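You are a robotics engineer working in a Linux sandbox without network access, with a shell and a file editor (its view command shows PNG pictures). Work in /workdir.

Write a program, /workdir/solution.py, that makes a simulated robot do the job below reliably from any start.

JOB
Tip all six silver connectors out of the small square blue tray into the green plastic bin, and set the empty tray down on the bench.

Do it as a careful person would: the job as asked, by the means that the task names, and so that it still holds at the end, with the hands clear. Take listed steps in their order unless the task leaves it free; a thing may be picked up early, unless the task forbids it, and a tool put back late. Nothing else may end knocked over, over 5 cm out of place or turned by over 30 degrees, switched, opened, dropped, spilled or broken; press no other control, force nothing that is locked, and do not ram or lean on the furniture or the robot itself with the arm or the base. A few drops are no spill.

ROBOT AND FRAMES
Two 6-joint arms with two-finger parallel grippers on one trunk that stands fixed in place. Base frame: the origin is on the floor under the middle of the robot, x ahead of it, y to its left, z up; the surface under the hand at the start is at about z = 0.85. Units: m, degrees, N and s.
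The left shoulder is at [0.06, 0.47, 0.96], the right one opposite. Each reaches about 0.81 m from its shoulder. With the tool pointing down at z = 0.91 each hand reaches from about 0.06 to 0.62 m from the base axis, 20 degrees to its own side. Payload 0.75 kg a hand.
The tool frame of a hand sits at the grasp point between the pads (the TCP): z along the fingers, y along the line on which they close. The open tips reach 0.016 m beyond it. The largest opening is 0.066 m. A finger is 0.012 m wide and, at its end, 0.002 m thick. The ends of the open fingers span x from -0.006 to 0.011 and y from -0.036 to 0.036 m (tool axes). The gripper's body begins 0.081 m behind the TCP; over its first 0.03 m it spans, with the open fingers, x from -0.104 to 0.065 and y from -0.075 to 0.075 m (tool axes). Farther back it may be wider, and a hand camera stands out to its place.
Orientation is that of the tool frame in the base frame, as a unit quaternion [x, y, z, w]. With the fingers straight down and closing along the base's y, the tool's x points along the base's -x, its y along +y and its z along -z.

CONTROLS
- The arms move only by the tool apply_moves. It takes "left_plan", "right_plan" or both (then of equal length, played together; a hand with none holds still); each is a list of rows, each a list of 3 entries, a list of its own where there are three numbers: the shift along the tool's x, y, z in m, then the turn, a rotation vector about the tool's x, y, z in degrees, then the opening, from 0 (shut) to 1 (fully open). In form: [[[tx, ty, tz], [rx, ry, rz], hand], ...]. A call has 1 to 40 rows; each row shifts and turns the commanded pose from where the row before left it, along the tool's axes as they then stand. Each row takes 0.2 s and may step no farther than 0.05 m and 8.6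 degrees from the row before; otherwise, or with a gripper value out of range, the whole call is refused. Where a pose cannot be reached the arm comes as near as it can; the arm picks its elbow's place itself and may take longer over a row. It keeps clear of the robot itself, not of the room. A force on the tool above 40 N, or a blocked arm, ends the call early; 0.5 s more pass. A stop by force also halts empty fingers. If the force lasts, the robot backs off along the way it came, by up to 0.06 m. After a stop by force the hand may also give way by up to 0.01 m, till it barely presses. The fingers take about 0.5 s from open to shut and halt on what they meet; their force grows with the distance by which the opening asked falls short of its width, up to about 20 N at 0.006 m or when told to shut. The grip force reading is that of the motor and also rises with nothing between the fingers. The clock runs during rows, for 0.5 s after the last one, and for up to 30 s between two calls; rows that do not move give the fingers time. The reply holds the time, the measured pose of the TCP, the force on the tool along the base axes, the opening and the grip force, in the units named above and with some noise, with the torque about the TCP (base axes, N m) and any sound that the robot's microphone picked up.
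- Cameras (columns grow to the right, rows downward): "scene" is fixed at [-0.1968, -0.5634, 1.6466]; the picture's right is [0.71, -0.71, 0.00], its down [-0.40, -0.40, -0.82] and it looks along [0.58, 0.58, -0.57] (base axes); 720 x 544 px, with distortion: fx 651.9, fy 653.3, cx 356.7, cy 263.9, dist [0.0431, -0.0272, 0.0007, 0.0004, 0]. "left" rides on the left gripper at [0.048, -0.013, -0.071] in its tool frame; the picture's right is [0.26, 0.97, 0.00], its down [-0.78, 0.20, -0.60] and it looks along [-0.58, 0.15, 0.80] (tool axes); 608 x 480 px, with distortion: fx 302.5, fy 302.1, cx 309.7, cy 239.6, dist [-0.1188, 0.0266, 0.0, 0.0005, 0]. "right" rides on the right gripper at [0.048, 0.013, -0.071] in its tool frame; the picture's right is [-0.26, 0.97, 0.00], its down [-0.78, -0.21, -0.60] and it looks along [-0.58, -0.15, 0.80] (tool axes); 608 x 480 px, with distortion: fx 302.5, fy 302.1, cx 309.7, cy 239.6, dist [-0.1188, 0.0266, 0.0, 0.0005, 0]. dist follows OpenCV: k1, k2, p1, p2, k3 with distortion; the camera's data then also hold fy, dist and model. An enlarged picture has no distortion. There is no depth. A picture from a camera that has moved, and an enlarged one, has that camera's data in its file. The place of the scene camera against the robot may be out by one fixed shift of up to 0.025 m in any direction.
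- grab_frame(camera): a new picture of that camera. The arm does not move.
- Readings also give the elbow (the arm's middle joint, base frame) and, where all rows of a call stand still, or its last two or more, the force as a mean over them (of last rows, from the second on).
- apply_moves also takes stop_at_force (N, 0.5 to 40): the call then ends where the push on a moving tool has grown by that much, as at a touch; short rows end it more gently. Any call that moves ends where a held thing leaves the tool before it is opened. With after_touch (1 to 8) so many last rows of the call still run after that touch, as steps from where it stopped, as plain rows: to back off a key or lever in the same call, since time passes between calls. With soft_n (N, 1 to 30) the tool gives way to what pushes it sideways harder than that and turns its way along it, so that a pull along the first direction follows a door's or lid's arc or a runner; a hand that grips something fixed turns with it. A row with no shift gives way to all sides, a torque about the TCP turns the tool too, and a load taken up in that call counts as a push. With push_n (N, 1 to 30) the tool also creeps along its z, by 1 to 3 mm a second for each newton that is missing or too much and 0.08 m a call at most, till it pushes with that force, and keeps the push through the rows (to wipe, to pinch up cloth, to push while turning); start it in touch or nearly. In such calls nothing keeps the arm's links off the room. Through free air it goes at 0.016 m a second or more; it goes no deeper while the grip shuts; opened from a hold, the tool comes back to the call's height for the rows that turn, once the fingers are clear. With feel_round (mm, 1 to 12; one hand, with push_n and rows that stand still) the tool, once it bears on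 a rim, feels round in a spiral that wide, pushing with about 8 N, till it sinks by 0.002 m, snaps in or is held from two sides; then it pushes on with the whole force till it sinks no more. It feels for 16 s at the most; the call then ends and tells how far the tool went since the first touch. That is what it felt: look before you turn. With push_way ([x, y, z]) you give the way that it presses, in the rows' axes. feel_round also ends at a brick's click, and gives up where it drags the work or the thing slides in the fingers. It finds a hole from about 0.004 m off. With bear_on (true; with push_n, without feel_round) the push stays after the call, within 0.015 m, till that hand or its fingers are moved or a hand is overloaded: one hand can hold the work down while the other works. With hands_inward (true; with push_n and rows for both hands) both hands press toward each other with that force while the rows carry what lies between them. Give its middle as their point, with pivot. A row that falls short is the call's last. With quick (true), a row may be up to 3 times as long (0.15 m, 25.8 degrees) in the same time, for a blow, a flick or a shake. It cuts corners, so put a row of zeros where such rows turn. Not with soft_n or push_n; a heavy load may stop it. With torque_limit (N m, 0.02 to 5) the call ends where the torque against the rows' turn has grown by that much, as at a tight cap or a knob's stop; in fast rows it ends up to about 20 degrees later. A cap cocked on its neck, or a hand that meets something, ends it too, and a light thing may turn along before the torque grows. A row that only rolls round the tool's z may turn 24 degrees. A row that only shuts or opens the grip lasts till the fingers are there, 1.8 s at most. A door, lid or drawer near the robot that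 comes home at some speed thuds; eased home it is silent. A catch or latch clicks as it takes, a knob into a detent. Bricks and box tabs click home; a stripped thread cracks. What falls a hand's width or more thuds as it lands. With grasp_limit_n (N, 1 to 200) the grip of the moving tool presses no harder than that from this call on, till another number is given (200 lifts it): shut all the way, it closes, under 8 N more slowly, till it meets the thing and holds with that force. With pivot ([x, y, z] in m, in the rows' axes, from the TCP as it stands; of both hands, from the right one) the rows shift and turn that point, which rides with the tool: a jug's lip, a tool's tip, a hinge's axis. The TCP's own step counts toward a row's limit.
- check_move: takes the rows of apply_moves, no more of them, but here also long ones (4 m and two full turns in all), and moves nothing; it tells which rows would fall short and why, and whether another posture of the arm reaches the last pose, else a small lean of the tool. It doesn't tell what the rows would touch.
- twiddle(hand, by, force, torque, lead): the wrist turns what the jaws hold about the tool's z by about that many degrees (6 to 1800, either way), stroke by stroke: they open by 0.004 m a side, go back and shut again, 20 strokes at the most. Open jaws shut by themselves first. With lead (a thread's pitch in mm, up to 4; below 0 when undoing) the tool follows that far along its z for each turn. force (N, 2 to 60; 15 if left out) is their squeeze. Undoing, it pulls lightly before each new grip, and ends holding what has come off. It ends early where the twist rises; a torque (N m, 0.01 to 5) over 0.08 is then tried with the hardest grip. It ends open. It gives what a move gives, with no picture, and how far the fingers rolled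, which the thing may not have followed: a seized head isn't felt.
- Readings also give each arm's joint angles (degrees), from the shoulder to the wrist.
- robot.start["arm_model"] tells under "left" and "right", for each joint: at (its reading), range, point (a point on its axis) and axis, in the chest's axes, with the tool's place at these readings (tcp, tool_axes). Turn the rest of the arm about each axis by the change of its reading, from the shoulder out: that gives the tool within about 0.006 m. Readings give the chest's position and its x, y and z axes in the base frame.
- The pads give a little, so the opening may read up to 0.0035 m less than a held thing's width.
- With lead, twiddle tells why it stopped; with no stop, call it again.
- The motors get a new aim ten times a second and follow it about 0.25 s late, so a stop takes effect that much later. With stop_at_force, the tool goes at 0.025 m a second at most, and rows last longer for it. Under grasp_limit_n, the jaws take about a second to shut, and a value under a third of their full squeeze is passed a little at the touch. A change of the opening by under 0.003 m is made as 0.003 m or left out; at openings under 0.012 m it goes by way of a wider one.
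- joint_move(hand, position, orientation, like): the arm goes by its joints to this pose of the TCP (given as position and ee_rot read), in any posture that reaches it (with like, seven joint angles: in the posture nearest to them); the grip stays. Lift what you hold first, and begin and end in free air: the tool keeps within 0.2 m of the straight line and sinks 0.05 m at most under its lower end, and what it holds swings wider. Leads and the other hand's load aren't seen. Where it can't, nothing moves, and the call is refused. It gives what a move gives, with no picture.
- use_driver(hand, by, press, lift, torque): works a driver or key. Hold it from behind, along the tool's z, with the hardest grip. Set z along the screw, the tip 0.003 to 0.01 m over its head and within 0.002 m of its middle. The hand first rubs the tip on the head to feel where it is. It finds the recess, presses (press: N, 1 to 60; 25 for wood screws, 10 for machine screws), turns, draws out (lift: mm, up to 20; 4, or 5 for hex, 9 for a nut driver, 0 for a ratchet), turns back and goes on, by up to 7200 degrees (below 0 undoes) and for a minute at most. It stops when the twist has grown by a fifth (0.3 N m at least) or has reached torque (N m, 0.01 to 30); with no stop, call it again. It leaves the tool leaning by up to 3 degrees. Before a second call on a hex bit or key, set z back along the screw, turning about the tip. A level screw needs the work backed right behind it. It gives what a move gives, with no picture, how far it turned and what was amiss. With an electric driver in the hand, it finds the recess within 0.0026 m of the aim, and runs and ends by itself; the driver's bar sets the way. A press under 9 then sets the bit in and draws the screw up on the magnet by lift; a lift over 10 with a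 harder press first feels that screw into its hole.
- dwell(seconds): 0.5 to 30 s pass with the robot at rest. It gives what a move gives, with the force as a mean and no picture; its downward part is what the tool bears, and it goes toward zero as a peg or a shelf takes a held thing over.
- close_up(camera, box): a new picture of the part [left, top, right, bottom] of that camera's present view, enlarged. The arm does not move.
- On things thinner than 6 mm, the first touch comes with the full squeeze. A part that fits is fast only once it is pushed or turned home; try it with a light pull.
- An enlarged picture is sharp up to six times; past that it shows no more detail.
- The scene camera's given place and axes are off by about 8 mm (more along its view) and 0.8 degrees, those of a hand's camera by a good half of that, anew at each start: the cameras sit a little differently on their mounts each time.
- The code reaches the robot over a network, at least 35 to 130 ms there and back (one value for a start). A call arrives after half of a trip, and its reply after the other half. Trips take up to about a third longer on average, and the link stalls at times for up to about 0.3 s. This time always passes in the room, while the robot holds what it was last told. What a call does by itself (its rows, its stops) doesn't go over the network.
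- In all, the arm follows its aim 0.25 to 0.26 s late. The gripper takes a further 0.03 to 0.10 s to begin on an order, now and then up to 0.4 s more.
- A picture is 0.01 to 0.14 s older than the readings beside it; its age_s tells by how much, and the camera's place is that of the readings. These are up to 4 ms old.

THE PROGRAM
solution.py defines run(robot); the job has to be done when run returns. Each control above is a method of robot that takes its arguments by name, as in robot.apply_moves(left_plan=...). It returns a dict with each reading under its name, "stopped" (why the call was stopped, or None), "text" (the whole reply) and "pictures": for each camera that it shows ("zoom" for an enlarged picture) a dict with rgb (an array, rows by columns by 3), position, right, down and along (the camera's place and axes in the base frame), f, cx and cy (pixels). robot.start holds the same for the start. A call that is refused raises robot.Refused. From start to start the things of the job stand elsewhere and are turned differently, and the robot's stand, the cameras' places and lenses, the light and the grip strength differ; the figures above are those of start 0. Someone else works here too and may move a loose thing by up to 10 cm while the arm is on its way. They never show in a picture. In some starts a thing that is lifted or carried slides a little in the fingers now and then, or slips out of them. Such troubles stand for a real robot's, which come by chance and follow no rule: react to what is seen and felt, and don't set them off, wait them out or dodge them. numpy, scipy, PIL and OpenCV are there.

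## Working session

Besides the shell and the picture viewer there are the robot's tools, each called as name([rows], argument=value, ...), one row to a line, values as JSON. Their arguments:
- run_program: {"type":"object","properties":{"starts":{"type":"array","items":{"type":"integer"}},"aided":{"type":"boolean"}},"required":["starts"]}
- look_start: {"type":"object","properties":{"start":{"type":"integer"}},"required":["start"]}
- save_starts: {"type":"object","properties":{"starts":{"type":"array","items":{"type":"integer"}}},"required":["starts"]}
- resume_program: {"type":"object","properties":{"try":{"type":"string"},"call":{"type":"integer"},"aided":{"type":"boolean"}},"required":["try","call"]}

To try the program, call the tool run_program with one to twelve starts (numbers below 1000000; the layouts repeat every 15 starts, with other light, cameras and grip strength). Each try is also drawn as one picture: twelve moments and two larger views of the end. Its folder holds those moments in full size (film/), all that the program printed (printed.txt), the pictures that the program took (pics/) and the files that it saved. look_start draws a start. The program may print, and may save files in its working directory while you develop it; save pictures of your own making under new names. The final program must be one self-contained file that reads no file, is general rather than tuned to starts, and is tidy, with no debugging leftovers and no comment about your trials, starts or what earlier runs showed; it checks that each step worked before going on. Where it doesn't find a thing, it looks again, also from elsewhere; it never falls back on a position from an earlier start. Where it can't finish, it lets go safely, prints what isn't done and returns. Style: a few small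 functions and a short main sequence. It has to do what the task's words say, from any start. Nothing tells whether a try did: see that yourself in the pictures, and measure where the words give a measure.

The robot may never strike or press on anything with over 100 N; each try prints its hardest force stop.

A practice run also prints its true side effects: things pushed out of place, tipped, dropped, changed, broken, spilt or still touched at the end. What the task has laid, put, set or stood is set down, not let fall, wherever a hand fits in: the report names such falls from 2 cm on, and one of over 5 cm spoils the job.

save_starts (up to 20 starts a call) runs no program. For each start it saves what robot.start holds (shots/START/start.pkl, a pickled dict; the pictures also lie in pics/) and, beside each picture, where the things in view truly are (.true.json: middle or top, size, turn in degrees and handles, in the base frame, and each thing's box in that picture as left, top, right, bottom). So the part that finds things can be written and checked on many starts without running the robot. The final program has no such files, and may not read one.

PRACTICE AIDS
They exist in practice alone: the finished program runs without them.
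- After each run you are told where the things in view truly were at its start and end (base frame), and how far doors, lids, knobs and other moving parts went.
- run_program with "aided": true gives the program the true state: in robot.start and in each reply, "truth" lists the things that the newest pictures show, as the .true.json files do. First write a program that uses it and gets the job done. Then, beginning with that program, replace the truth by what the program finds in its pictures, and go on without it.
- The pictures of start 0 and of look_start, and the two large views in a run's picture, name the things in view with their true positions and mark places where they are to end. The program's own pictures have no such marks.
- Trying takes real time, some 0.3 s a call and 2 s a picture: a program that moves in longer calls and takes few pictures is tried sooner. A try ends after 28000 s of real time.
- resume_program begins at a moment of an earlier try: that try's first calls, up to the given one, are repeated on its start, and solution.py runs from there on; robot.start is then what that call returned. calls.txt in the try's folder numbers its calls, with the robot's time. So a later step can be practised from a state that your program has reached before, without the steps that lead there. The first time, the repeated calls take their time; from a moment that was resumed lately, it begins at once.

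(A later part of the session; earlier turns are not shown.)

```bash
cd /workdir; sed -n 1,430p solution.py
```

```text
"""Tip the connectors out of the blue tray into the green bin and put the tray back on the bench.

The right hand pinches one wall of the tray and rolls it over the bin; the left hand's camera watches the bin.
"""
from collections import namedtuple
from contextlib import suppress
from itertools import product

import cv2
import numpy as np
from scipy.optimize import least_squares
from scipy.spatial.transform import Rotation

CONNECTORS, CONNECTOR_AREA = 6, 0.00048     # their number, and the most that one covers in a picture
BENCH, WOOD = 0.85, (1.21, 1.0, 0.73)       # the bench's height, and its red, green and blue in white light
HALF, WALL, RIM = 0.055, 0.0035, 0.016      # the tray's half side, wall and height
BIN_RIM = 0.11
LYING = 0.007                               # height of a lying connector's axis
CARRY = BENCH + BIN_RIM + 0.065             # the tray's underside on its way; the arm may sag by 0.035
WRIST, ARM = 0.2, 0.585                     # TCP to wrist; farthest the wrist is taken from the shoulder
OPEN, AJAR = 0.066, 0.018                   # the fingers' opening: full, and astride the tray's wall
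APPROACH = ((0.12, 0.065), (0.055, 0.042), (0.03, 0.026), (0.018, 0.019))     # looks: how far back and up from the grip

# Tool frame: the fingertips' corner on the camera's side, and the outer corners of camera, rail, motor and wrist.
TIP = np.array([0.009, 0.0, 0.016])
GRIPPER = np.array([*product([0.065], (-0.013, 0.013), [-0.084]),
                    *product((-0.025, 0.025), (-0.075, 0.075), (-0.073, -0.105)),
                    *product([-0.108], (-0.024, 0.024), (-0.09, -0.137)),
                    *product((-0.035, 0.035), (-0.035, 0.035), (-0.15, -0.22))])

# A thing has its origin in the middle of its underside. hues: OpenCV hue; yaws: first guesses;
# distance: how far a hand camera stays off to see it whole.
Thing = namedtuple("Thing", "name corners hues yaws distance")
TRAY = Thing("tray", np.array(list(product((-HALF, HALF), (-HALF, HALF), (0, RIM)))),
             (98, 120), range(0, 90, 30), 0.28)
BIN = Thing("bin", np.array([(x, y, z) for x in (-0.085, 0.085) for y, z in
                             ((-0.1, 0), (0.1, 0), (0.1, BIN_RIM), (-0.05, BIN_RIM), (-0.1, 0.055))]),
            (36, 80), range(0, 360, 45), 0.40)

# seen: the pose as the camera has it; pose: set upright; edge: the share of the patch's edge that is on the outline;
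# fill, bare: the shares of the outline's inside that have the thing's colour and the bench's.
Sighting = namedtuple("Sighting", "view seen pose edge fill bare")


class Setback(Exception):
    """A step went wrong, and can be tried again."""


class FellShort(Setback):
    """The arm could not follow its way."""


class Impossible(Exception):
    """The job cannot be finished."""


# ---------------------------------------------------------------- poses (4 x 4 matrices)

def pose(place=(0, 0, 0), rotation=np.eye(3)):
    T = np.eye(4)
    T[:3, :3], T[:3, 3] = rotation, place
    return T


def turn(axes, *degrees):
    return Rotation.from_euler(axes, np.squeeze(degrees), degrees=True).as_matrix()


def aim(heading, slant):
    """Tool axes with the fingers slanted from straight down toward the heading."""
    return turn("ZY", heading, -slant) @ np.diag([-1.0, 1.0, -1.0])


def about(point, rotation):
    return pose(point - rotation @ point, rotation)


def apply(T, points):
    return np.asarray(points, float) @ T[:3, :3].T + T[:3, 3]


def raised(T, by):
    return pose((0, 0, by)) @ T


def bearing(vector):
    return np.degrees(np.arctan2(vector[1], vector[0]))


def apart(A, B):
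    return np.linalg.norm(A[:3, 3] - B[:3, 3])


def righting(T):
    """The least rotation that sets a pose upright."""
    return Rotation.align_vectors([[0, 0, 1]], [T[:3, 2]])[0].as_matrix()


def camera_pose(picture):
    return pose(picture["position"], np.transpose([picture["right"], picture["down"], picture["along"]]))


# ---------------------------------------------------------------- seeing

def hsv(rgb):
    """Hue (0 to 180), saturation and value (0 to 255) of each pixel."""
    return np.moveaxis(cv2.cvtColor(rgb.astype(np.float32), cv2.COLOR_RGB2HSV) * [0.5, 255, 1], 2, 0)


class View:
    """One picture, with the ray of each pixel in the base frame. The camera may lean about the pivot."""

    def __init__(self, picture, camera=None, pivot=None):
        camera = camera_pose(picture) if camera is None else camera
        self.f, self.eye = picture["f"], camera[:3, 3]
        self.pivot = self.eye if pivot is None else pivot
        self.rgb = cv2.GaussianBlur(picture["rgb"].astype(np.float32), (0, 0), 0.7)
        self.hue, self.saturation, self.value = hsv(self.rgb)
        self.black = self.value < 0.3 * np.percentile(self.value, 80)
        lens = np.array([[self.f, 0, picture["cx"]], [0, picture.get("fy", self.f), picture["cy"]], [0, 0, 1]])
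        pixels = np.indices(self.value.shape, float)[::-1].reshape(2, -1).T.copy()
        flat = cv2.undistortPoints(pixels[:, None], lens, np.array(picture.get("dist", [0] * 5), float))
        rays = flat[:, 0] @ camera[:3, :2].T + camera[:3, 2]
        self.rays = (rays / np.linalg.norm(rays, axis=1, keepdims=True)).reshape(self.rgb.shape)

    def coloured(self, thing):
        glare = self.rgb[..., 2] > 245      # there blue turns cyan
        return ((self.hue >= thing.hues[0] - 10 * glare) & (self.hue <= thing.hues[1])
                & (self.saturation >= 65) & (self.saturation * self.value >= 20 * 255))

    def wooden(self):
        brown = (self.hue >= 5) & (self.hue <= 32) & ~self.black
        return brown & (self.saturation >= 0.55 * np.median([40, *self.saturation[brown][::50]]))

    def scale(self, T):
        """Pixels to the metre at a pose."""
        return self.f / np.linalg.norm(T[:3, 3] - self.eye)

    def on_level(self, rays, z, T=np.eye(4)):
        """Where rays meet the plane at height z in the frame T, in that frame."""
        eye, rays = apply(np.linalg.inv(T), self.eye), rays @ T[:3, :3]
        return eye + rays * (z - eye[2]) / np.minimum(rays[..., 2:], -1e-6)

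    def outside(self, thing, T, rays):
        """How many pixels each ray passes outside the outline of a thing at pose T (below 0: inside)."""
        sight = apply(T, thing.corners) - self.eye
        first, second = np.triu_indices(len(sight), 1)
        planes = np.cross(sight[first], sight[second])
        planes /= np.linalg.norm(planes, axis=1, keepdims=True)
        planes = np.vstack([planes, -planes])
        planes = planes[(planes @ sight.T).max(axis=1) < 1e-9]
        return self.f * (rays @ planes.T).max(axis=-1, initial=-1)

    def edge_rays(self, mask):
        """Up to 300 rays along the outer edge of a mask, but not along the black gripper or the picture's border."""
        grown = cv2.dilate(mask.astype(np.uint8), cv2.getStructuringElement(cv2.MORPH_CROSS, (3, 3)))
        contours = cv2.findContours(grown, cv2.RETR_EXTERNAL, cv2.CHAIN_APPROX_NONE)[0]
        x, y = np.vstack([np.zeros((0, 1, 2), int), *contours])[:, 0].T
        hidden = np.pad((self.black & ~mask)[1:-1, 1:-1], 1, constant_values=True)
        keep = cv2.blur(hidden.astype(np.float32), (5, 5))[y, x] < 0.18
        return self.rays[y[keep], x[keep]][::1 + keep.sum() // 300]

    def upright(self, T):
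        """The pose of a thing that stands level, without the camera's lean."""
        return about(self.pivot, righting(T)) @ T


def largest_patch(mask):
    labels = cv2.connectedComponents(mask.astype(np.uint8))[1]
    return labels == 1 + np.bincount(labels.ravel(), minlength=2)[1:].argmax()


def without_specks(mask, size=3):
    return cv2.morphologyEx(mask.astype(np.uint8), cv2.MORPH_OPEN, np.ones((size, size), np.uint8)) > 0


def fit(view, thing, rays, guess, doubt, tolerances):
    """The pose near guess whose outline follows the edge rays, to finer and finer tolerances (pixels).

    doubt: of the thing's x, y, z (m) and yaw, and of the camera's lean (degrees)."""
    sigma = np.array([*doubt[:3], *np.radians([doubt[3], doubt[4], doubt[4]])])
    level, lean = view.upright(guess), righting(guess).T

    def seen(x):
        x = x * sigma
        tilt = Rotation.from_rotvec([x[4], x[5], 0]).as_matrix() @ lean
        return about(view.pivot, tilt) @ level @ pose(x[:3], Rotation.from_rotvec([0, 0, x[3]]).as_matrix())

    def misfit(x, tolerance):
        miss = view.outside(thing, seen(x), rays) / tolerance
        return np.concatenate([0.5 * np.sign(miss) * np.sqrt(np.log1p(miss ** 2)), x])

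    x = np.zeros(6)
    for tolerance in tolerances:
        x = least_squares(misfit, x, args=(tolerance,), method="lm", max_nfev=120, xtol=1e-3, ftol=1e-4).x
    return seen(x)


def rated(view, thing, T, mask):
    """The sighting of a thing at pose T, rated against the patch of its colour."""
    rays = view.edge_rays(mask)
    inside = (view.outside(thing, T, view.rays[::2, ::2]) < 0) & (mask | ~view.black)[::2, ::2]
    if len(rays) < 20 or not inside.any():
        return Sighting(view, T, view.upright(T), 0.0, 0.0, 1.0)
    miss = view.outside(thing, T, rays) / view.scale(T)
    notch = miss < -0.008       # where something lies across the rim
    edge = np.sum(abs(miss) < max(2 / view.scale(T), 0.0012)) / max(20, np.sum(~notch))
    fill, bare = (pixels[::2, ::2][inside].mean() for pixels in (mask, view.wooden()))
    return Sighting(view, T, view.upright(T), edge, fill, bare)


def sightings(view, thing, lean):
    """Each patch on the bench with the thing's colour and about its size, the best match first."""
    _, labels, stats, _ = cv2.connectedComponentsWithStats(view.coloured(thing).astype(np.uint8))
    size, found = np.ptp(thing.corners, axis=0), []
    for label in np.flatnonzero(stats[1:, cv2.CC_STAT_AREA] > 150) + 1:
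        mask = labels == label
        x, y, _ = view.on_level(view.rays[mask].mean(axis=0), BENCH + size[2] / 2)
        place = pose((x, y, BENCH))
        area = mask.sum() / view.scale(place) ** 2
        if 0.1 < x < 0.8 and abs(y) < 0.8 and 0.15 < area / (size[0] * size[1]) < 3:
            rays = view.edge_rays(mask)
            fits = [fit(view, thing, rays[::3], place @ pose(rotation=turn("z", yaw)),
                        (0.1, 0.1, 0.006, 60, lean), (0.01 * view.scale(place), 2)) for yaw in thing.yaws]
            T = min(fits, key=lambda T: np.minimum(abs(view.outside(thing, T, rays)), 3).sum())
            mask &= view.outside(thing, T, view.rays) < 0.015 * view.scale(T)       # cut off look-alikes behind it
            T = fit(view, thing, view.edge_rays(mask), T, (0.03, 0.03, 0.005, 10, lean / 2), [1])
            found.append(rated(view, thing, T, mask))
    return sorted(found, key=lambda s: -s.edge * s.fill)


def follow(view, thing, guess, doubt):
    """A sighting of a thing that should be close to guess."""
    reach = 2.5 * max(doubt[:3]) * view.scale(guess)
    mask = largest_patch(view.coloured(thing) & (view.outside(thing, guess, view.rays) < reach))
    return rated(view, thing, fit(view, thing, view.edge_rays(mask), guess, doubt, (reach / 4, 4, 1.5)), mask)


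def contents(tray, least=0.004):
    """Points (tray frame) of whatever lies in a sighted tray and is at least so wide."""
    view = tray.view
    points = view.on_level(view.rays, RIM, tray.seen)
    other = (abs(points[..., :2]).max(axis=-1) < HALF - WALL) & ~view.coloured(TRAY) & ~view.black
    return points[without_specks(other, round(least * view.scale(tray.seen)))]


def is_tray(sighting):
    """Connectors hide little of a tray; a blue carton has a broad label."""
    return sighting.fill > 0.78 and not len(contents(sighting, 0.026))


def is_full_tray(sighting):
    return is_tray(sighting) and len(contents(sighting)) > 0


def is_bin(sighting):
    return sighting.fill > 0.75


def silver_spots(saturation, scale, region, narrowest, widest, factor, margin=0):
    """Patches greyer by a factor and a margin than the surface round them: their masks and sizes (in connectors)."""
    disc = cv2.getStructuringElement(cv2.MORPH_ELLIPSE, (int(widest * scale) | 1,) * 2)
    around = cv2.morphologyEx(saturation.astype(np.uint8), cv2.MORPH_CLOSE, disc)
    silver = region & (saturation < factor * around - margin) & (around > 50)
    silver = without_specks(silver, round(narrowest * scale))
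    count, labels = cv2.connectedComponents(silver.astype(np.uint8), connectivity=4)
    for label in range(1, count):
        outline = cv2.convexHull(np.argwhere(labels == label).astype(np.int32))
        yield labels == label, cv2.contourArea(outline) / scale ** 2 / CONNECTOR_AREA


def count_connectors(view, bin_pose):
    """How many connectors lie on the bin's floor; those that touch go by their size."""
    floor = (abs(view.on_level(view.rays, 0.01, bin_pose)) < BIN.corners.max(axis=0) + 0.002).all(axis=-1)
    spots = silver_spots(view.saturation, view.scale(raised(bin_pose, 0.01)), floor, 0.003, 0.017, 0.9, 30)
    return sum(int(np.ceil(size)) for _, size in spots if size > 0.125)


def limbs(points):
    """Split the points of connectors that touch, from the outermost end inward."""
    while len(points):
        end = points[np.linalg.norm(points - points.mean(axis=0), axis=1).argmax()]
        near = np.linalg.norm(points - end, axis=1) < 0.024
        yield points[near]
        points = points[~near]


def lies_on_bench(view, saturation, spot, bench, scale, least_share):
    """Whether a spot is bright and grey with the bench all round it, unlike the label on a brown carton."""
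    gap = cv2.distanceTransform((~spot).astype(np.uint8), cv2.DIST_L2, 3) / scale
    ring = (gap > 0.003) & (gap < 0.012) & ~view.black
    share, no_glare = np.sum(ring & bench) / max(1, ring.sum()), bench & (view.value < 250)
    if share < least_share or not (ring & no_glare).any():
        return False
    tint = np.median(view.hue[ring & no_glare]) - np.median(view.hue[no_glare])     # other things tint the bench
    return (tint < 1.2 + 5 * (1 - share) and np.median(saturation[spot]) < 0.36 * np.median(saturation[ring & bench])
            and np.percentile(view.value[spot], 90) > 0.8 * np.median(view.value[bench]))


def strays(view, place, within):
    """The connectors near a place that shine on the bare bench, the nearest first, each as its points."""
    def distance(stray):
        return np.linalg.norm(stray.mean(axis=0) - place)

    points, scale, found = view.on_level(view.rays, BENCH + LYING), view.scale(pose(place)), []
    bench = view.wooden() & (np.linalg.norm(points - place, axis=-1) < 0.15)
    if not bench.any():
        return []
    gains = WOOD / np.median(view.rgb[bench], axis=0)       # they take out the colour cast
    saturation = hsv(np.minimum(view.rgb * gains / gains.min(), 255))[1]
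    for spot, size in silver_spots(saturation, scale, ~view.black, 0.003, 0.03, 0.45):
        single = size < 1.2
        if (0.19 < size < 5.6 and distance(points[spot]) < 0.15
                and lies_on_bench(view, saturation, spot, bench, scale, 0.43 if single else 0.65)):
            parts = [points[spot]] if single else limbs(points[spot])
            found += [part for part in parts if len(part) > 0.17 * CONNECTOR_AREA * scale ** 2]
    return sorted((stray for stray in found if distance(stray) < within), key=distance)


def camera_shift(view, brightest, tool):
    """How far a hand camera sits from its given place (tool axes), from the open fingertips; None if unclear.

    brightest: each pixel's highest value in pictures from several poses, in which only the fingers stay dark."""
    rays, eye = view.rays @ tool[:3, :3], apply(np.linalg.inv(tool), view.eye)
    across, wanted = [], []
    for side in (-1, 1):
        tip = TIP + [0, side * 0.0335, 0]
        sight = (tip - eye) / np.linalg.norm(tip - eye)
        near = rays @ sight > np.cos(0.25)
        dark = brightest < np.percentile(brightest[near], [3, 50]) @ [0.6, 0.4]
        finger = rays[largest_patch(without_specks(near & dark))]
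        if not len(finger):
            return None
        ray = finger[np.argmax(finger @ (np.cross(sight, [0, -1, 0]) - [0, side * 0.45, 0]))]
        across.append(np.eye(3) - np.outer(ray, ray))
        wanted.append(across[-1] @ (tip - eye))
    shift, miss = np.linalg.lstsq(np.vstack(across), np.concatenate(wanted), rcond=None)[:2]
    return shift if miss[0] < 0.0012 ** 2 and np.linalg.norm(shift) < 0.02 else None


# ---------------------------------------------------------------- the hands

class Hand:
    """One arm with its gripper and camera. Poses are given as they truly lie: without the hand's seen lean."""

    def __init__(self, robot, name):
        self.robot, self.name = robot, name
        self.shoulder = np.add(robot.start["chest position"], robot.start["arm_model"][name]["point"][1])
        self.note(robot.start)
        self.home = self.command = self.reading
        self.home_joints = robot.start[name + "_joint angles"]
        self.asked_opening = self.opening
        picture = robot.start["pictures"][name]
        self.mount = np.linalg.inv(self.reading) @ camera_pose(picture)
        self.brightest = View(picture).value
        self.lean, self.shift = np.eye(3), np.zeros(3)

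    def note(self, reply):
        rotation = Rotation.from_quat(reply[self.name + "_ee_rot"]).as_matrix()
        self.reading = pose(reply[self.name + "_position"], rotation)
        self.opening = reply[self.name + "_opening"]

    @property
    def tool(self):
        return about(self.reading[:3, 3], self.lean) @ self.reading

    @property
    def holds(self):
        return self.asked_opening == 0 and self.opening > 0.0008

    @property
    def holds_wall(self):
        return self.holds and self.opening < WALL + 0.002

    def to_wrist(self, T):
        return T[:3, 3] - WRIST * self.lean.T @ T[:3, 2] - self.shoulder

    def overreach(self, T):
        return np.linalg.norm(self.to_wrist(T)) - ARM

    def drawn_in(self, T, spare=0.0):
        """The pose, drawn level toward the shoulder if the arm has not so much reach to spare."""
        return pose(turn("z", bearing(self.to_wrist(T))) @ [-1.1 * max(0, self.overreach(T) + spare), 0, 0]) @ T

    def wrist_bend(self, T):
        """Degrees between forearm and tool. Near 0 the wrist has to spin round to follow."""
        to_wrist = self.to_wrist(T)
        rise = np.arctan2(to_wrist[2], np.hypot(*to_wrist[:2])) - np.arccos(min(1, np.linalg.norm(to_wrist) / 0.606))
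        forearm = turn("ZY", bearing(to_wrist), -np.degrees(rise))[:, 0]
        return np.degrees(np.arccos(forearm @ T[:3, 2]))

    def play(self, rows, **options):
        for first in range(0, len(rows), 40):
            plan = [[*row, min(1.0, self.asked_opening / OPEN)] for row in rows[first:first + 40]]
            reply = self.robot.apply_moves(**{self.name + "_plan": plan}, **options)
            self.note(reply)
            if reply["stopped"] or "out of reach" in reply["text"]:
                self.command = self.reading
                raise Setback(reply["stopped"]) if reply["stopped"] else FellShort(f"the {self.name} hand fell short")

    def move(self, *targets, step=0.035, swing=7, onward=False, **options):
        """Go through the poses in straight lines. onward: the arm goes on as it came, trailing by as much."""
        start = here = self.reading if onward else self.command
        rows = []
        for target in targets:
            target = about(target[:3, 3], self.lean.T) @ target
            shift = target[:3, 3] - here[:3, 3]
            spin = Rotation.from_matrix(here[:3, :3].T @ target[:3, :3]).as_rotvec(degrees=True)
            count = int(max(np.linalg.norm(shift) / step, np.linalg.norm(spin) / swing)) + 1
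            for row in range(count):
                axes = here[:3, :3] @ Rotation.from_rotvec(spin * row / count, degrees=True).as_matrix()
                rows.append([(shift @ axes / count).tolist(), (spin / count).tolist()])
            here = target
        self.command = self.command @ np.linalg.inv(start) @ here
        self.play(rows, **options)

    def grip(self, opening):
        self.asked_opening = opening
        self.play([[[0, 0, 0], [0, 0, 0]]] * 3)

    def move_freely(self, target):
        """Move the empty hand straight, or by its joints where the arm's posture is in the way."""
        try:
            self.move(target)
        except FellShort:
            self.note(self.robot.joint_move(hand=self.name, position=target[:3, 3].tolist(), like=self.home_joints,
                                            orientation=Rotation.from_matrix(target[:3, :3]).as_quat().tolist()))
            self.command = target

    def travel(self, target):
```

```bash
cd /workdir; sed -n 430,860p solution.py
```

```text
    def travel(self, target):
        """Go to a pose high above the bench with open fingers, rising clear of things first."""
        if self.tool[2, 3] < CARRY - 0.01:
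            self.move_freely(self.drawn_in(raised(self.tool, CARRY + 0.015 - self.tool[2, 3])))
        self.asked_opening = OPEN
        self.move_freely(target)

    def look(self):
        picture = self.robot.grab_frame(camera=self.name)["pictures"][self.name]
        self.reading = camera_pose(picture) @ np.linalg.inv(self.mount)
        if self.opening > OPEN - 0.001:
            view = View(picture)
            self.brightest = np.maximum(self.brightest, view.value)
            shift = camera_shift(view, self.brightest, self.reading)
            self.shift = self.shift if shift is None else shift
        return View(picture, self.tool @ pose(self.shift) @ self.mount, self.reading[:3, 3])

    def look_at(self, place, distance, least_slant=-10, roll=0):
        """A view with the place between the open fingertips, from as steeply above as the arm reaches."""
        sight = TIP - self.mount[:3, 3]
        point = self.mount[:3, 3] + distance * sight / np.linalg.norm(sight)
        for slant in range(least_slant, 45, 5):
            axes = aim(bearing(place - self.shoulder), slant) @ turn("z", roll)
            target = pose(place - axes @ point, axes)
            target[2, 3] = max(target[2, 3], CARRY + 0.015)
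            if self.overreach(target) < 0:
                break
        self.travel(target)
        return self.look()

    def look_closely(self, thing, sighting):
        """An enlarged view of a thing that look_at has just sighted."""
        y, x = np.nonzero(sighting.view.outside(thing, sighting.seen, sighting.view.rays) < 3)
        box = np.array([x.min(), y.min(), x.max(), y.max()]).tolist()
        picture = self.robot.close_up(camera=self.name, box=box)["pictures"]["zoom"]
        return View(picture, pose(sighting.view.eye, self.lean @ camera_pose(picture)[:3, :3]))

    def level_by(self, sighting):
        """Take the hand's lean from a thing that stands level."""
        self.lean = righting(sighting.seen) @ self.lean
        return sighting.pose


# ---------------------------------------------------------------- the steps

def likely_places(hand, thing, wanted, last):
    """Where the thing was last seen, where the scene camera sees the like, then all over the hand's side."""
    if last is not None:
        yield last[:3, 3]
    scene = View(hand.robot.grab_frame(camera="scene")["pictures"]["scene"])
    found = [s for s in sightings(scene, thing, 1) if s.edge * s.fill > 0.2]
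    yield from (s.pose[:3, 3] for s in sorted(found, key=lambda s: not wanted(s)))
    for y, x in product((0.15, 0.0, 0.3), (0.35, 0.52)):
        yield np.array([x, y * np.sign(hand.shoulder[1]), BENCH])


def find(hand, thing, wanted, last=None):
    """A clear sighting from above by the hand's camera."""
    visited = []
    for likely in likely_places(hand, thing, wanted, last):
        queue = [likely]
        while queue and len(visited) < 16:
            place = queue.pop(0)
            if any(np.linalg.norm(place - other) < 0.03 for other in visited):
                continue
            try:
                found = sightings(hand.look_at(place, thing.distance), thing, 3)
            except (Setback, hand.robot.Refused):
                continue
            visited.append(place)
            for s in found:
                known = last is not None and apart(s.pose, last) < 0.18 and s.fill > 0.72
                if np.linalg.norm(s.pose[:3, 3] - place) < 0.06 and s.edge > 0.7 and (known or wanted(s)):
                    hand.level_by(s)
                    return s
            queue += [s.pose[:3, 3] for s in found if s.edge * s.fill > 0.35]
    raise Impossible(f"the {thing.name} was not found")


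class BinWatch:
    """Finds the bin from above, then keeps it in sight from aside."""

    def __init__(self, hand):
        self.hand, self.pose = hand, None
        self.locate()

    def locate(self):
        self.pose = find(self.hand, BIN, is_bin, self.pose).pose
        view = self.hand.look_at(self.pose[:3, 3] + [0, 0, BIN_RIM / 2], 0.46, least_slant=15)
        self.seen = follow(view, BIN, self.pose, (0.015, 0.015, 0.006, 4, 3)).seen

    def moved(self):
        now = follow(self.hand.look(), BIN, self.seen, (0.01, 0.01, 0.001, 2, 0.1))
        return apart(now.seen, self.seen) > 0.012 or now.edge * now.fill < 0.35

    def in_the_way(self, points):
        """Whether any point is in or close to the bin."""
        near = abs(apply(np.linalg.inv(self.pose), points)) < BIN.corners.max(axis=0) + 0.02
        return near.all(axis=1).any()


def grip_pose(wall, back=0.0, up=0.0):
    """The tool, in the tray's frame, slanted along +x with its fingers astride the wall at +y (1) or -y (-1)."""
    axes = aim(0, 50)
    return pose([0.004 - back, wall * (HALF - WALL / 2 + 0.003), 0.004 + up] - axes @ TIP, axes)


def cheapest(options, margin):
    """Of options that begin with their cost, the rest of each that is within a margin of the best, in order."""
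    options = sorted(options, key=lambda option: option[0])
    return [option[1:] for option in options if option[0] < options[0][0] + margin]


def hindrance(hand, watch, way):
    """The cost of some poses: infinite if out of reach or too near the bin, high if the wrist comes straight."""
    bends = [hand.wrist_bend(T) for T in way]
    if max(bends) > 100 or any(hand.overreach(T) > 0 or watch.in_the_way(apply(T, GRIPPER)) for T in way):
        return np.inf
    return 4 * (min(bends) < 12)


def choose_grip(hand, tray, watch, rank):
    """The tray's pose, turned so that its +x is the way to come in, and the wall to pinch."""
    points, options = contents(tray), []
    for quarter, wall in product(range(0, 360, 90), (-1, 1)):
        turned = tray.pose @ pose(rotation=turn("z", quarter))
        way = [turned @ grip_pose(wall, *at) for at in (*APPROACH, *product([0], np.linspace(0, CARRY - BENCH, 5)))]
        x, y, _ = (points @ turn("z", quarter)).T
        under_finger = np.sum((abs(x + 0.008) < 0.022) & (y * wall > HALF - 0.015)) / tray.view.scale(tray.seen) ** 2
        awkward = abs(bearing(turned[:3, 0]) - 20) / 90 + (wall > 0)
        options.append((hindrance(hand, watch, way) + awkward + under_finger / 0.00005, turned, wall))
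    options = cheapest(options, 2.5)
    if not options:
        raise Impossible("the tray cannot be reached")
    return options[rank % len(options)]


def pinch(hand, tray, wall):
    """Slide the fingers in astride the wall, looking at each stage, and shut them. Returns the tool's pose."""
    hand.move(tray @ grip_pose(wall, *APPROACH[0]))
    near = [s for s in sightings(hand.look(), TRAY, 3) if apart(s.pose, tray) < 0.05 and s.edge * s.fill > 0.4]
    if not near:
        raise Setback("the tray is no longer where it was")
    seen = hand.level_by(near[0])
    tray = seen @ pose(rotation=turn("z", 90 * round(bearing(seen[:3, :3].T @ tray[:3, 0]) / 90)))
    hand.asked_opening = AJAR
    for stage, (back, up) in enumerate(APPROACH[1:]):
        hand.move(tray @ grip_pose(wall, back, up), step=0.012, onward=stage > 0)
        sighting = follow(hand.look(), TRAY, tray, (0.001, 0.008, 0.0005, 1, 0.1))
        if sighting.bare > 0.18 or sighting.edge < 0.15 or apart(sighting.pose, tray) > 0.015:
            raise Setback("the tray is no longer where it was")
        tray = hand.level_by(sighting)
    if abs((np.linalg.inv(tray) @ hand.tool - grip_pose(wall))[1, 3]) > 0.005:
        raise Setback("the fingers are not over the tray's wall")
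    hand.move(tray @ grip_pose(wall, -0.002, -0.008), step=0.006, onward=True)
    hand.grip(0)
    if not hand.holds_wall:
        raise Setback("the fingers did not get the tray's wall")
    return hand.tool


def lift(hand, place, wall):
    """Bring the tray high above where it was pinched, and make sure by feel and by sight that it is in the fingers."""
    hand.move(raised(place, CARRY - BENCH), step=0.02, swing=5)
    held = follow(hand.look(), TRAY, hand.tool @ np.linalg.inv(grip_pose(wall)), (0.005, 0.005, 0.005, 3, 3))
    if not hand.holds_wall or held.fill < 0.4:
        raise Setback("the tray does not sit well in the fingers")


def pour_pose(bin_pose, wall, outward, tilt, nose):
    """The tool's pose with the tray rolled by tilt and its front raised by nose (degrees).

    The far lip is over the bin's middle, tray and gripper are above the bin's rim, and the wrist is not straight."""
    grip, tipped = grip_pose(wall), turn("xy", wall * tilt, -nose)
    axes = turn("z", outward + wall * 25 - bearing(tipped @ grip[:3, 2])) @ tipped
    lip = np.array([0, -wall * HALF, RIM])
    lowest = ((np.vstack([TRAY.corners, apply(grip, GRIPPER)]) - lip) @ axes.T)[:, 2].min()
    height = np.interp(tilt, (0, 45), (CARRY, CARRY - 0.03)) - lowest
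    return pose([*bin_pose[:2, 3], height] - axes @ lip, axes) @ grip


def pour_path(hand, bin_pose, wall):
    """The poses from level to past upright. For a far bin the tray's front rises, and then the hand holds back."""
    outward = bearing(bin_pose[:3, 3] - hand.shoulder)
    for nose in (0, 4, 8, 12):
        path = [pour_pose(bin_pose, wall, outward, tilt, nose * min(1, tilt / 20)) for tilt in range(0, 121, 10)]
        overreach = max(map(hand.overreach, path))
        if overreach < -0.015:
            break
    if overreach > 0.04:
        raise Impossible("the bin is out of reach")
    return [hand.drawn_in(T, 0.015) for T in path]


def carry_to_bin(hand, watch, place, wall):
    for _ in range(3):
        lift(hand, place, wall)
        if watch.moved():
            watch.locate()
        hand.move(pour_path(hand, watch.pose, wall)[0], step=0.025, swing=5)
        if not watch.moved():
            return
    raise Setback("the bin does not stay where it is")


def tip_out(hand, path):
    """Roll the tray over and, from however far it got, back to level while it is still above the bin."""
    try:
        hand.move(*path[1:], step=0.02, swing=4)
        hand.grip(0)
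    finally:
        reached = np.argmax([np.trace(T[:3, :3].T @ hand.tool[:3, :3]) for T in path])
        hand.move(*(raised(T, 0.02) for T in path[reached::-1]))


def bring_over(hand, place):
    """Carry the tray high above a place, unless it is straight above it already."""
    if np.linalg.norm((hand.tool - place)[:2, 3]) > 0.015:
        hand.move(raised(place, CARRY - BENCH), step=0.025, swing=5)


def set_down(hand, watch, place, wall):
    """Lower the held tray till the tool is at the place, or as near as the bin allows, and let go."""
    bring_over(hand, place)
    with suppress(Impossible, Setback, hand.robot.Refused):
        if watch.moved():
            watch.locate()
    body = np.vstack([GRIPPER, apply(np.linalg.inv(grip_pose(wall)), TRAY.corners)])
    while watch.in_the_way(apply(place, body)):
        place = pose(turn("z", bearing(place[:3, 3] - watch.pose[:3, 3])) @ [0.01, 0, 0]) @ place
    bring_over(hand, place)
    hand.move(raised(place, 0.03), step=0.02)
    hand.move(raised(place, -0.003), step=0.007, onward=True)
    hand.grip(AJAR)


def put_back(hand, watch, place, wall, tries=3):
    """Set the tray down; after a setback once more, as long as it is still in the fingers."""
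    try:
        if hand.holds:
            set_down(hand, watch, place, wall)
    except Setback:
        if tries == 1 or not hand.holds:
            raise
        put_back(hand, watch, place, wall, tries - 1)


def pour_once(hand, watch, tray, rank, goal):
    """Pinch the tray, tip what it holds into the bin and, whatever happens on the way, set it down at the goal."""
    turned, wall = choose_grip(hand, tray, watch, rank)
    place = pinch(hand, turned, wall)
    try:
        if len(contents(tray)):
            carry_to_bin(hand, watch, place, wall)
            tip_out(hand, pour_path(hand, watch.pose, wall))
        else:
            lift(hand, place, wall)
    finally:
        put_back(hand, watch, pose([*(goal - tray.pose)[:2, 3], 0]) @ place, wall)


def empty_tray(hand, watch, tray, goal=None):
    """Pour till the tray is set down, at the goal or where it stood, and looks empty or has twice been tipped over.

    Returns the last sighting of it."""
    went_well = 0
    for attempt in range(12):
        try:
            pour_once(hand, watch, tray, attempt // 3, tray.pose if goal is None else goal)
            went_well += 1
        except Setback as setback:
            print("Trying again:", setback)
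            went_well = 0
            hand.grip(AJAR)
        tray = find(hand, TRAY, is_tray, tray.pose)
        if went_well >= (2 if len(contents(tray)) else 1):
            return tray
    raise Impossible("the tray has not been emptied and set down")


def times_tried(stray, tried):
    return sum(np.linalg.norm(stray.mean(axis=0) - place) < 0.02 for place in tried)


def spot_stray(hand, tray, place, tried):
    """A view and the points of a connector near a place that shows there from two viewpoints; or None."""
    for stray in strays(hand.look_at(place, TRAY.distance), place, 0.12):
        middle = stray.mean(axis=0)
        in_tray = abs(apply(np.linalg.inv(tray), middle)).max() < HALF
        if not in_tray and times_tried(stray, tried) < 3:
            view = hand.look_at(middle, TRAY.distance)
            for again in strays(view, middle, 0.015):
                return view, again
    return None


def choose_stray_grip(hand, watch, view, stray, goal, rank):
    """The tool's pose from a stray's middle, and the opening: fingers clear of its neighbours, gripper to the front."""
    middle, options = stray.mean(axis=0), []
    others = view.on_level(view.rays, BENCH + LYING)[~view.wooden() & ~view.black] - middle
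    for heading, slant in product(range(-60, 121, 15), (25, 40)):
        level, axes = turn("z", heading), aim(heading, slant)
        grip = pose(level @ [-0.002, 0, -LYING] - axes @ TIP, axes)
        way = [pose(place + [0, 0, up]) @ grip for place in (middle, goal) for up in (0, 0.06)]
        half_width = abs((stray - middle) @ level[:, 1]).max()
        x, y, _ = (others @ level).T
        under_fingers = np.sum((abs(x + 0.003) < 0.012) & (abs(abs(y) - half_width - 0.01) < 0.008))
        overhang = max(x for x, _, z in apply(grip, GRIPPER) if z < 0.12)
        cost = under_fingers / view.scale(pose(middle)) ** 2 / 0.00004 + half_width / 0.006 + overhang / 0.04
        options.append((hindrance(hand, watch, way) + cost, grip, 2 * half_width + 0.016))
    options = cheapest(options, np.inf)
    if not options:
        raise Setback("a connector lies out of reach on the bench")
    return options[3 * rank % len(options)]


def pick_up(hand, middle, grip, opening):
    """Come down on a connector, looking at each stage, and shut the fingers on it. Returns where it lay."""
    ahead, place = turn("z", bearing(grip[:3, 2]))[:, 0], middle
    hand.asked_opening = opening
    hand.move(hand.drawn_in(raised(pose(middle) @ grip, 0.16)))
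    for stage, (back, up) in enumerate(((0.02, 0.065), (0.01, 0.04), (0.005, 0.025))):
        hand.move(raised(pose(place - back * ahead) @ grip, up), step=0.015, onward=stage > 0)
        near = strays(hand.look(), place, 0.04)
        if near:    # from so low, a connector that stands on end seems to lie farther ahead
            place = near[0].mean(axis=0)
            place -= max(0, (place - middle) @ ahead - 0.006) * ahead
        elif stage == 0:    # closer in, the hand's shadow may dull it
            raise Setback("the connector is no longer where it was")
    with suppress(Setback):     # it ends where the fingertips touch the bench
        hand.move(raised(pose(place) @ grip, -0.006), step=0.007, onward=True, stop_at_force=8)
    hand.grip(0)
    if hand.opening < 0.005:
        raise Setback("the fingers did not get the connector")
    return place


def return_stray(hand, watch, tray, view, stray, rank):
    """Pick a connector off the bench and lay it on a free spot in the tray."""
    taken = contents(tray)
    goal = apply(tray.pose, max(product((0, -0.024, 0.024), (0, -0.024, 0.024), [WALL + LYING]),
                                key=lambda spot: np.linalg.norm(taken - spot, axis=1).min(initial=0.03)))
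    grip, opening = choose_stray_grip(hand, watch, view, stray, goal, rank)
    try:
        place = pick_up(hand, stray.mean(axis=0), grip, opening)
        hand.move(raised(pose(place) @ grip, 0.06), raised(pose(goal) @ grip, 0.06), step=0.02)
        hand.move(raised(pose(goal) @ grip, 0.002), step=0.01, onward=True)
    finally:
        hand.grip(hand.opening + 0.008)


def gather(hand, watch, tray, missing):
    """Search round the tray and on the way to the bin, and lay the spilt connectors back in the tray."""
    way = pose(tray.pose[:3, 3], turn("z", bearing(watch.pose[:3, 3] - tray.pose[:3, 3])))
    offsets = product(np.arange(-0.12, apart(way, watch.pose) - 0.04, 0.1), (0, 0.09, -0.09), [0])
    places = [apply(way, offset) for offset in sorted(offsets, key=lambda o: np.hypot(o[0] - 0.06, 2 * o[1]))]
    tried = []
    while missing and places and len(tried) < 3 * CONNECTORS:
        found = None
        with suppress(Setback, hand.robot.Refused):
            found = spot_stray(hand, tray.pose, places[0], tried)
        if found is None:
            places.pop(0)
            continue
        view, stray = found
        try:
            return_stray(hand, watch, tray, view, stray, times_tried(stray, tried))
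            missing -= 1
        except Setback as setback:
            print("Trying again:", setback)
        tried.append(stray.mean(axis=0))
        tray = find(hand, TRAY, is_tray, tray.pose)
    return tray


def count_missing(watch):
    """How many connectors are not seen in the bin, with the camera swung round to look straight down into it."""
    missing = CONNECTORS
    for distance in (0.39, 0.35):
        view = watch.hand.look_at(watch.pose[:3, 3], distance, least_slant=25, roll=-160)
        sighting = follow(view, BIN, watch.pose, (0.015, 0.015, 0.006, 4, 3))
        missing = min(missing, CONNECTORS - count_connectors(watch.hand.look_closely(BIN, sighting), sighting.seen))
        if missing <= 0:
            return 0
    return missing


def withdraw(hand):
    try:
        hand.travel(hand.home)
    except (Setback, hand.robot.Refused) as reason:
        print(f"The {hand.name} hand is not back:", reason)


def tip_all(hand, watch, tray):
    """Pour till all connectors are counted in the bin. Returns the last sighting of the tray."""
    for _ in range(4):
        tray = empty_tray(hand, watch, tray)
        withdraw(hand)
        missing = count_missing(watch)
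        if not missing:
            return tray
        watch.locate()
        tray = gather(hand, watch, tray, missing)
        if not len(contents(tray)):
            break
    raise Impossible(f"{missing} of the {CONNECTORS} connectors are not seen in the bin")


def run(robot):
    hand, watcher = Hand(robot, "right"), Hand(robot, "left")
    try:
        watch = BinWatch(watcher)
        full = find(hand, TRAY, is_full_tray)
        empty = tip_all(hand, watch, full)
        if apart(empty.pose, full.pose) > 0.05:
            watch.locate()
            empty_tray(hand, watch, find(hand, TRAY, is_tray, empty.pose), goal=full.pose)
        print("Done")
    except (Impossible, Setback, robot.Refused) as reason:
        print("Not done:", reason)
    withdraw(hand)
    withdraw(watcher)
```

View /workdir/runs/033_start940009/film.png

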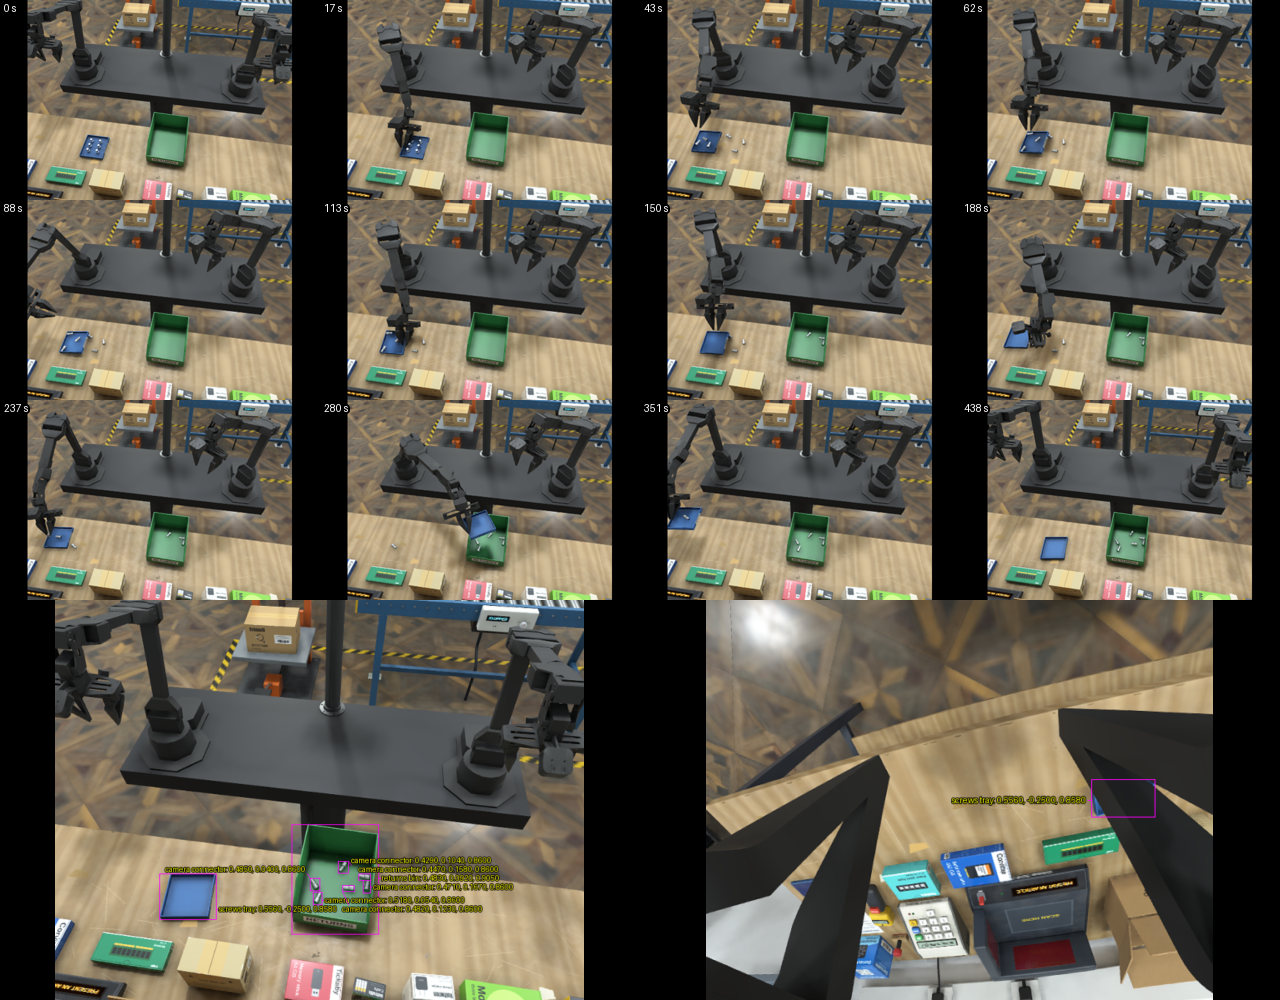

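```bash
cd /workdir; cut -c1-170 runs/033_start940009/calls.txt | head -300
```

```text
1 0.2 s grab_frame
2 3.1 s apply_moves
3 3.1 s grab_frame
4 5.1 s apply_moves
5 5.2 s grab_frame
6 5.4 s grab_frame
7 8.0 s apply_moves
8 8.1 s grab_frame
9 10.7 s apply_moves
10 10.8 s grab_frame
11 12.9 s apply_moves
12 13.0 s grab_frame
13 14.2 s apply_moves
14 14.3 s grab_frame
15 15.3 s apply_moves
16 15.4 s grab_frame
17 17.3 s apply_moves
18 18.5 s apply_moves
19 21.8 s apply_moves
20 23.6 s apply_moves
21 25.9 s apply_moves
22 26.0 s grab_frame
23 27.2 s apply_moves
24 27.2 s grab_frame
25 29.8 s apply_moves
26 29.9 s grab_frame
27 31.8 s apply_moves
28 31.8 s grab_frame
29 33.1 s apply_moves
30 33.1 s grab_frame
31 34.3 s apply_moves
32 34.4 s grab_frame
33 36.3 s apply_moves
34 37.6 s apply_moves
35 40.9 s apply_moves
36 43.1 s apply_moves
37 45.5 s apply_moves
38 45.6 s grab_frame
39 47.0 s apply_moves
40 47.1 s grab_frame
41 49.8 s apply_moves
42 49.8 s grab_frame
43 52.0 s apply_moves
44 52.1 s grab_frame
45 53.4 s apply_moves
46 53.4 s grab_frame
47 54.5 s apply_moves
48 54.5 s grab_frame
49 56.4 s apply_moves
50 57.8 s apply_moves
51 60.6 s apply_moves
52 61.9 s apply_moves
53 62.9 s apply_moves
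54 65.4 s apply_moves
55 65.4 s grab_frame
56 69.2 s apply_moves
57 69.3 s grab_frame
58 71.4 s apply_moves
59 71.5 s grab_frame
60 72.7 s apply_moves
61 72.8 s grab_frame
62 74.0 s apply_moves
63 75.6 s apply_moves
64 79.0 s apply_moves
65 79.0 s grab_frame
66 82.7 s apply_moves
67 82.8 s grab_frame
68 85.1 s apply_moves
69 85.2 s grab_frame
70 86.5 s apply_moves
71 87.8 s apply_moves
72 91.4 s apply_moves
73 91.5 s grab_frame
74 95.1 s apply_moves
75 95.1 s grab_frame
76 97.5 s apply_moves
77 97.5 s grab_frame
78 98.8 s apply_moves
79 100.1 s apply_moves
80 103.7 s apply_moves
81 103.8 s grab_frame
82 106.6 s apply_moves
83 106.7 s grab_frame
84 108.8 s apply_moves
85 108.9 s grab_frame
86 110.1 s apply_moves
87 110.2 s grab_frame
88 111.2 s apply_moves
89 111.3 s grab_frame
90 113.2 s apply_moves
91 114.5 s apply_moves
92 117.1 s apply_moves
93 117.2 s grab_frame
94 117.3 s grab_frame
95 121.8 s apply_moves
96 121.9 s grab_frame
97 130.2 s apply_moves
98 131.3 s apply_moves
99 136.9 s apply_moves
100 141.5 s apply_moves
101 141.5 s grab_frame
102 143.8 s apply_moves
103 145.6 s apply_moves
104 147.8 s apply_moves
105 149.5 s apply_moves
106 151.9 s apply_moves
107 151.9 s grab_frame
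108 154.3 s apply_moves
109 159.5 s apply_moves
110 159.6 s grab_frame
111 159.8 s close_up
112 160.8 s apply_moves
113 160.8 s grab_frame
114 161.0 s close_up
115 166.3 s apply_moves
116 166.4 s grab_frame
117 168.4 s apply_moves
118 168.5 s grab_frame
119 170.9 s apply_moves
120 171.0 s grab_frame
121 172.0 s apply_moves
122 172.1 s grab_frame
123 175.7 s apply_moves
124 177.6 s apply_moves
125 177.7 s grab_frame
126 179.0 s apply_moves
127 179.0 s grab_frame
128 179.9 s apply_moves
129 180.0 s grab_frame
130 182.2 s apply_moves
131 183.8 s apply_moves
132 185.9 s apply_moves
133 187.7 s apply_moves
134 189.3 s apply_moves
135 190.9 s apply_moves
136 193.8 s apply_moves
137 193.9 s grab_frame
138 195.3 s apply_moves
139 195.4 s grab_frame
140 197.2 s apply_moves
141 197.4 s grab_frame
142 198.3 s apply_moves
143 198.4 s grab_frame
144 200.4 s apply_moves
145 202.3 s apply_moves
146 202.4 s grab_frame
147 203.7 s apply_moves
148 203.8 s grab_frame
149 204.7 s apply_moves
150 204.7 s grab_frame
151 207.0 s apply_moves
152 208.3 s apply_moves
153 211.7 s apply_moves
154 213.6 s apply_moves
155 215.4 s apply_moves
156 216.9 s apply_moves
157 219.2 s apply_moves
158 219.3 s grab_frame
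159 221.2 s apply_moves
160 221.2 s grab_frame
161 222.4 s apply_moves
162 222.4 s grab_frame
163 224.7 s apply_moves
164 226.7 s apply_moves
165 226.7 s grab_frame
166 228.0 s apply_moves
167 228.1 s grab_frame
168 229.2 s apply_moves
169 229.2 s grab_frame
170 231.3 s apply_moves
171 232.7 s apply_moves
172 236.5 s apply_moves
173 238.3 s apply_moves
174 240.8 s apply_moves
175 242.3 s apply_moves
176 244.5 s apply_moves
177 244.6 s grab_frame
178 248.4 s apply_moves
179 248.5 s grab_frame
180 250.9 s apply_moves
181 251.0 s grab_frame
182 252.4 s apply_moves
183 252.5 s grab_frame
184 253.6 s apply_moves
185 253.7 s grab_frame
186 255.7 s apply_moves
187 257.1 s apply_moves
188 259.5 s apply_moves
189 259.5 s grab_frame
190 259.7 s grab_frame
191 264.9 s apply_moves
192 265.0 s grab_frame
193 273.3 s apply_moves
194 274.5 s apply_moves
195 280.0 s apply_moves
196 285.2 s apply_moves
197 285.3 s grab_frame
198 287.6 s apply_moves
199 289.4 s apply_moves
200 291.8 s apply_moves
201 293.6 s apply_moves
202 297.2 s apply_moves
203 297.3 s grab_frame
204 299.5 s apply_moves
205 304.7 s apply_moves
206 304.8 s grab_frame
207 305.0 s close_up
208 306.0 s apply_moves
209 306.1 s grab_frame
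210 306.3 s close_up
211 311.5 s apply_moves
212 311.6 s grab_frame
213 313.6 s apply_moves
214 313.7 s grab_frame
215 316.0 s apply_moves
216 316.1 s grab_frame
217 317.0 s apply_moves
218 317.0 s grab_frame
219 319.8 s apply_moves
220 321.8 s apply_moves
221 321.8 s grab_frame
222 323.1 s apply_moves
223 323.2 s grab_frame
224 324.1 s apply_moves
225 324.1 s grab_frame
226 326.3 s apply_moves
227 327.7 s apply_moves
228 329.8 s apply_moves
229 331.6 s apply_moves
230 333.4 s apply_moves
231 335.0 s apply_moves
232 337.8 s apply_moves
233 337.9 s grab_frame
234 340.6 s apply_moves
235 340.6 s grab_frame
236 342.7 s apply_moves
237 342.7 s grab_frame
238 344.2 s apply_moves
239 344.2 s grab_frame
240 345.3 s apply_moves
241 345.4 s grab_frame
242 347.2 s apply_moves
243 348.4 s apply_moves
244 351.0 s apply_moves
245 351.1 s grab_frame
246 351.2 s grab_frame
247 356.1 s apply_moves
248 356.2 s grab_frame
249 364.5 s apply_moves
250 365.6 s apply_moves
251 371.2 s apply_moves
252 376.0 s apply_moves
253 376.0 s grab_frame
254 378.5 s apply_moves
255 380.5 s apply_moves
256 382.7 s apply_moves
257 384.5 s apply_moves
258 386.8 s apply_moves
259 386.9 s grab_frame
260 389.1 s apply_moves
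261 394.3 s apply_moves
262 394.4 s grab_frame
263 394.6 s close_up
264 400.0 s apply_moves
265 400.1 s grab_frame
266 402.0 s apply_moves
267 402.1 s grab_frame
268 404.2 s apply_moves
269 404.3 s grab_frame
270 407.1 s apply_moves
271 407.2 s grab_frame
272 409.2 s apply_moves
273 409.2 s grab_frame
274 410.7 s apply_moves
275 410.8 s grab_frame
276 411.8 s apply_moves
277 411.9 s grab_frame
278 413.7 s apply_moves
279 415.1 s apply_moves
280 417.9 s apply_moves
281 418.0 s grab_frame
282 420.2 s apply_moves
283 420.3 s grab_frame
284 422.6 s apply_moves
285 424.4 s apply_moves
286 426.6 s apply_moves
287 428.6 s apply_moves
288 431.0 s apply_moves
289 431.0 s grab_frame
290 433.0 s apply_moves
291 433.1 s grab_frame
292 435.9 s apply_moves
293 438.1 s apply_moves
```

```bash
cd /workdir; ls runs/033_start940009/pics | grep png | sed -n 20,45p; cat runs/032_start200018/printed.txt; echo; cat runs/033_start930003/printed.txt; echo; for d in runs/032_* runs/033_*; do echo $d $(wc -l < $d/printed.txt) $(tail -1 $d/printed.txt) $(tail -1 $d/calls.txt) $(cmp -s $d/solution.py solution.py && echo same); done
```

```text
046_right.png
049_right.png
051_right.png
053_right.png
055_right.png
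064_right.png
067_right.png
069_right.png
071_right.png
076_right.png
079_right.png
081_right.png
086_right.png
089_right.png
091_right.png
096_right.png
099_right.png
101_right.png
103_right.png
105_right.png
110_right.png
111_left.png
114_left.png
121_left.png
128_right.png
132_left.png
Trying again: stopped in row 6 (right hand): the held thing left the tool; the commanded pose is now the measured one
Trying again: stopped in row 7 (right hand): the held thing left the tool; the commanded pose is now the measured one
Trying again: stopped in row 8 (right hand): the held thing left the tool; the commanded pose is now the measured one
Done

Trying again: stopped in row 7 (right hand): the held thing left the tool; the commanded pose is now the measured one
Done

runs/032_start200018 4 Done 88 125.5 s apply_moves same
runs/032_start310013 1 Done 40 66.2 s apply_moves same
runs/032_start420014 1 Done 40 65.4 s apply_moves same
runs/032_start530005 1 Done 40 67.3 s apply_moves same
runs/032_start640001 1 Done 44 73.3 s apply_moves same
runs/032_start750012 1 Done 42 70.6 s apply_moves same
runs/032_start80018 1 Done 40 67.3 s apply_moves same
runs/032_start860003 1 Done 40 67.0 s apply_moves same
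runs/033_start900000 1 Done 40 66.6 s apply_moves same
runs/033_start910006 1 Done 42 67.9 s apply_moves same
runs/033_start920012 1 Done 40 65.3 s apply_moves same
runs/033_start930003 2 Done 55 85.4 s apply_moves same
runs/033_start940009 7 Done 293 438.1 s apply_moves same
runs/033_start950015 1 Done 40 66.0 s apply_moves same
runs/033_start960006 1 Done 40 68.5 s apply_moves same
runs/033_start970012 1 Done 40 68.8 s apply_moves same
runs/033_start980019 1 Done 40 67.4 s apply_moves same
runs/033_start990013 1 Done 40 67.7 s apply_moves same
```

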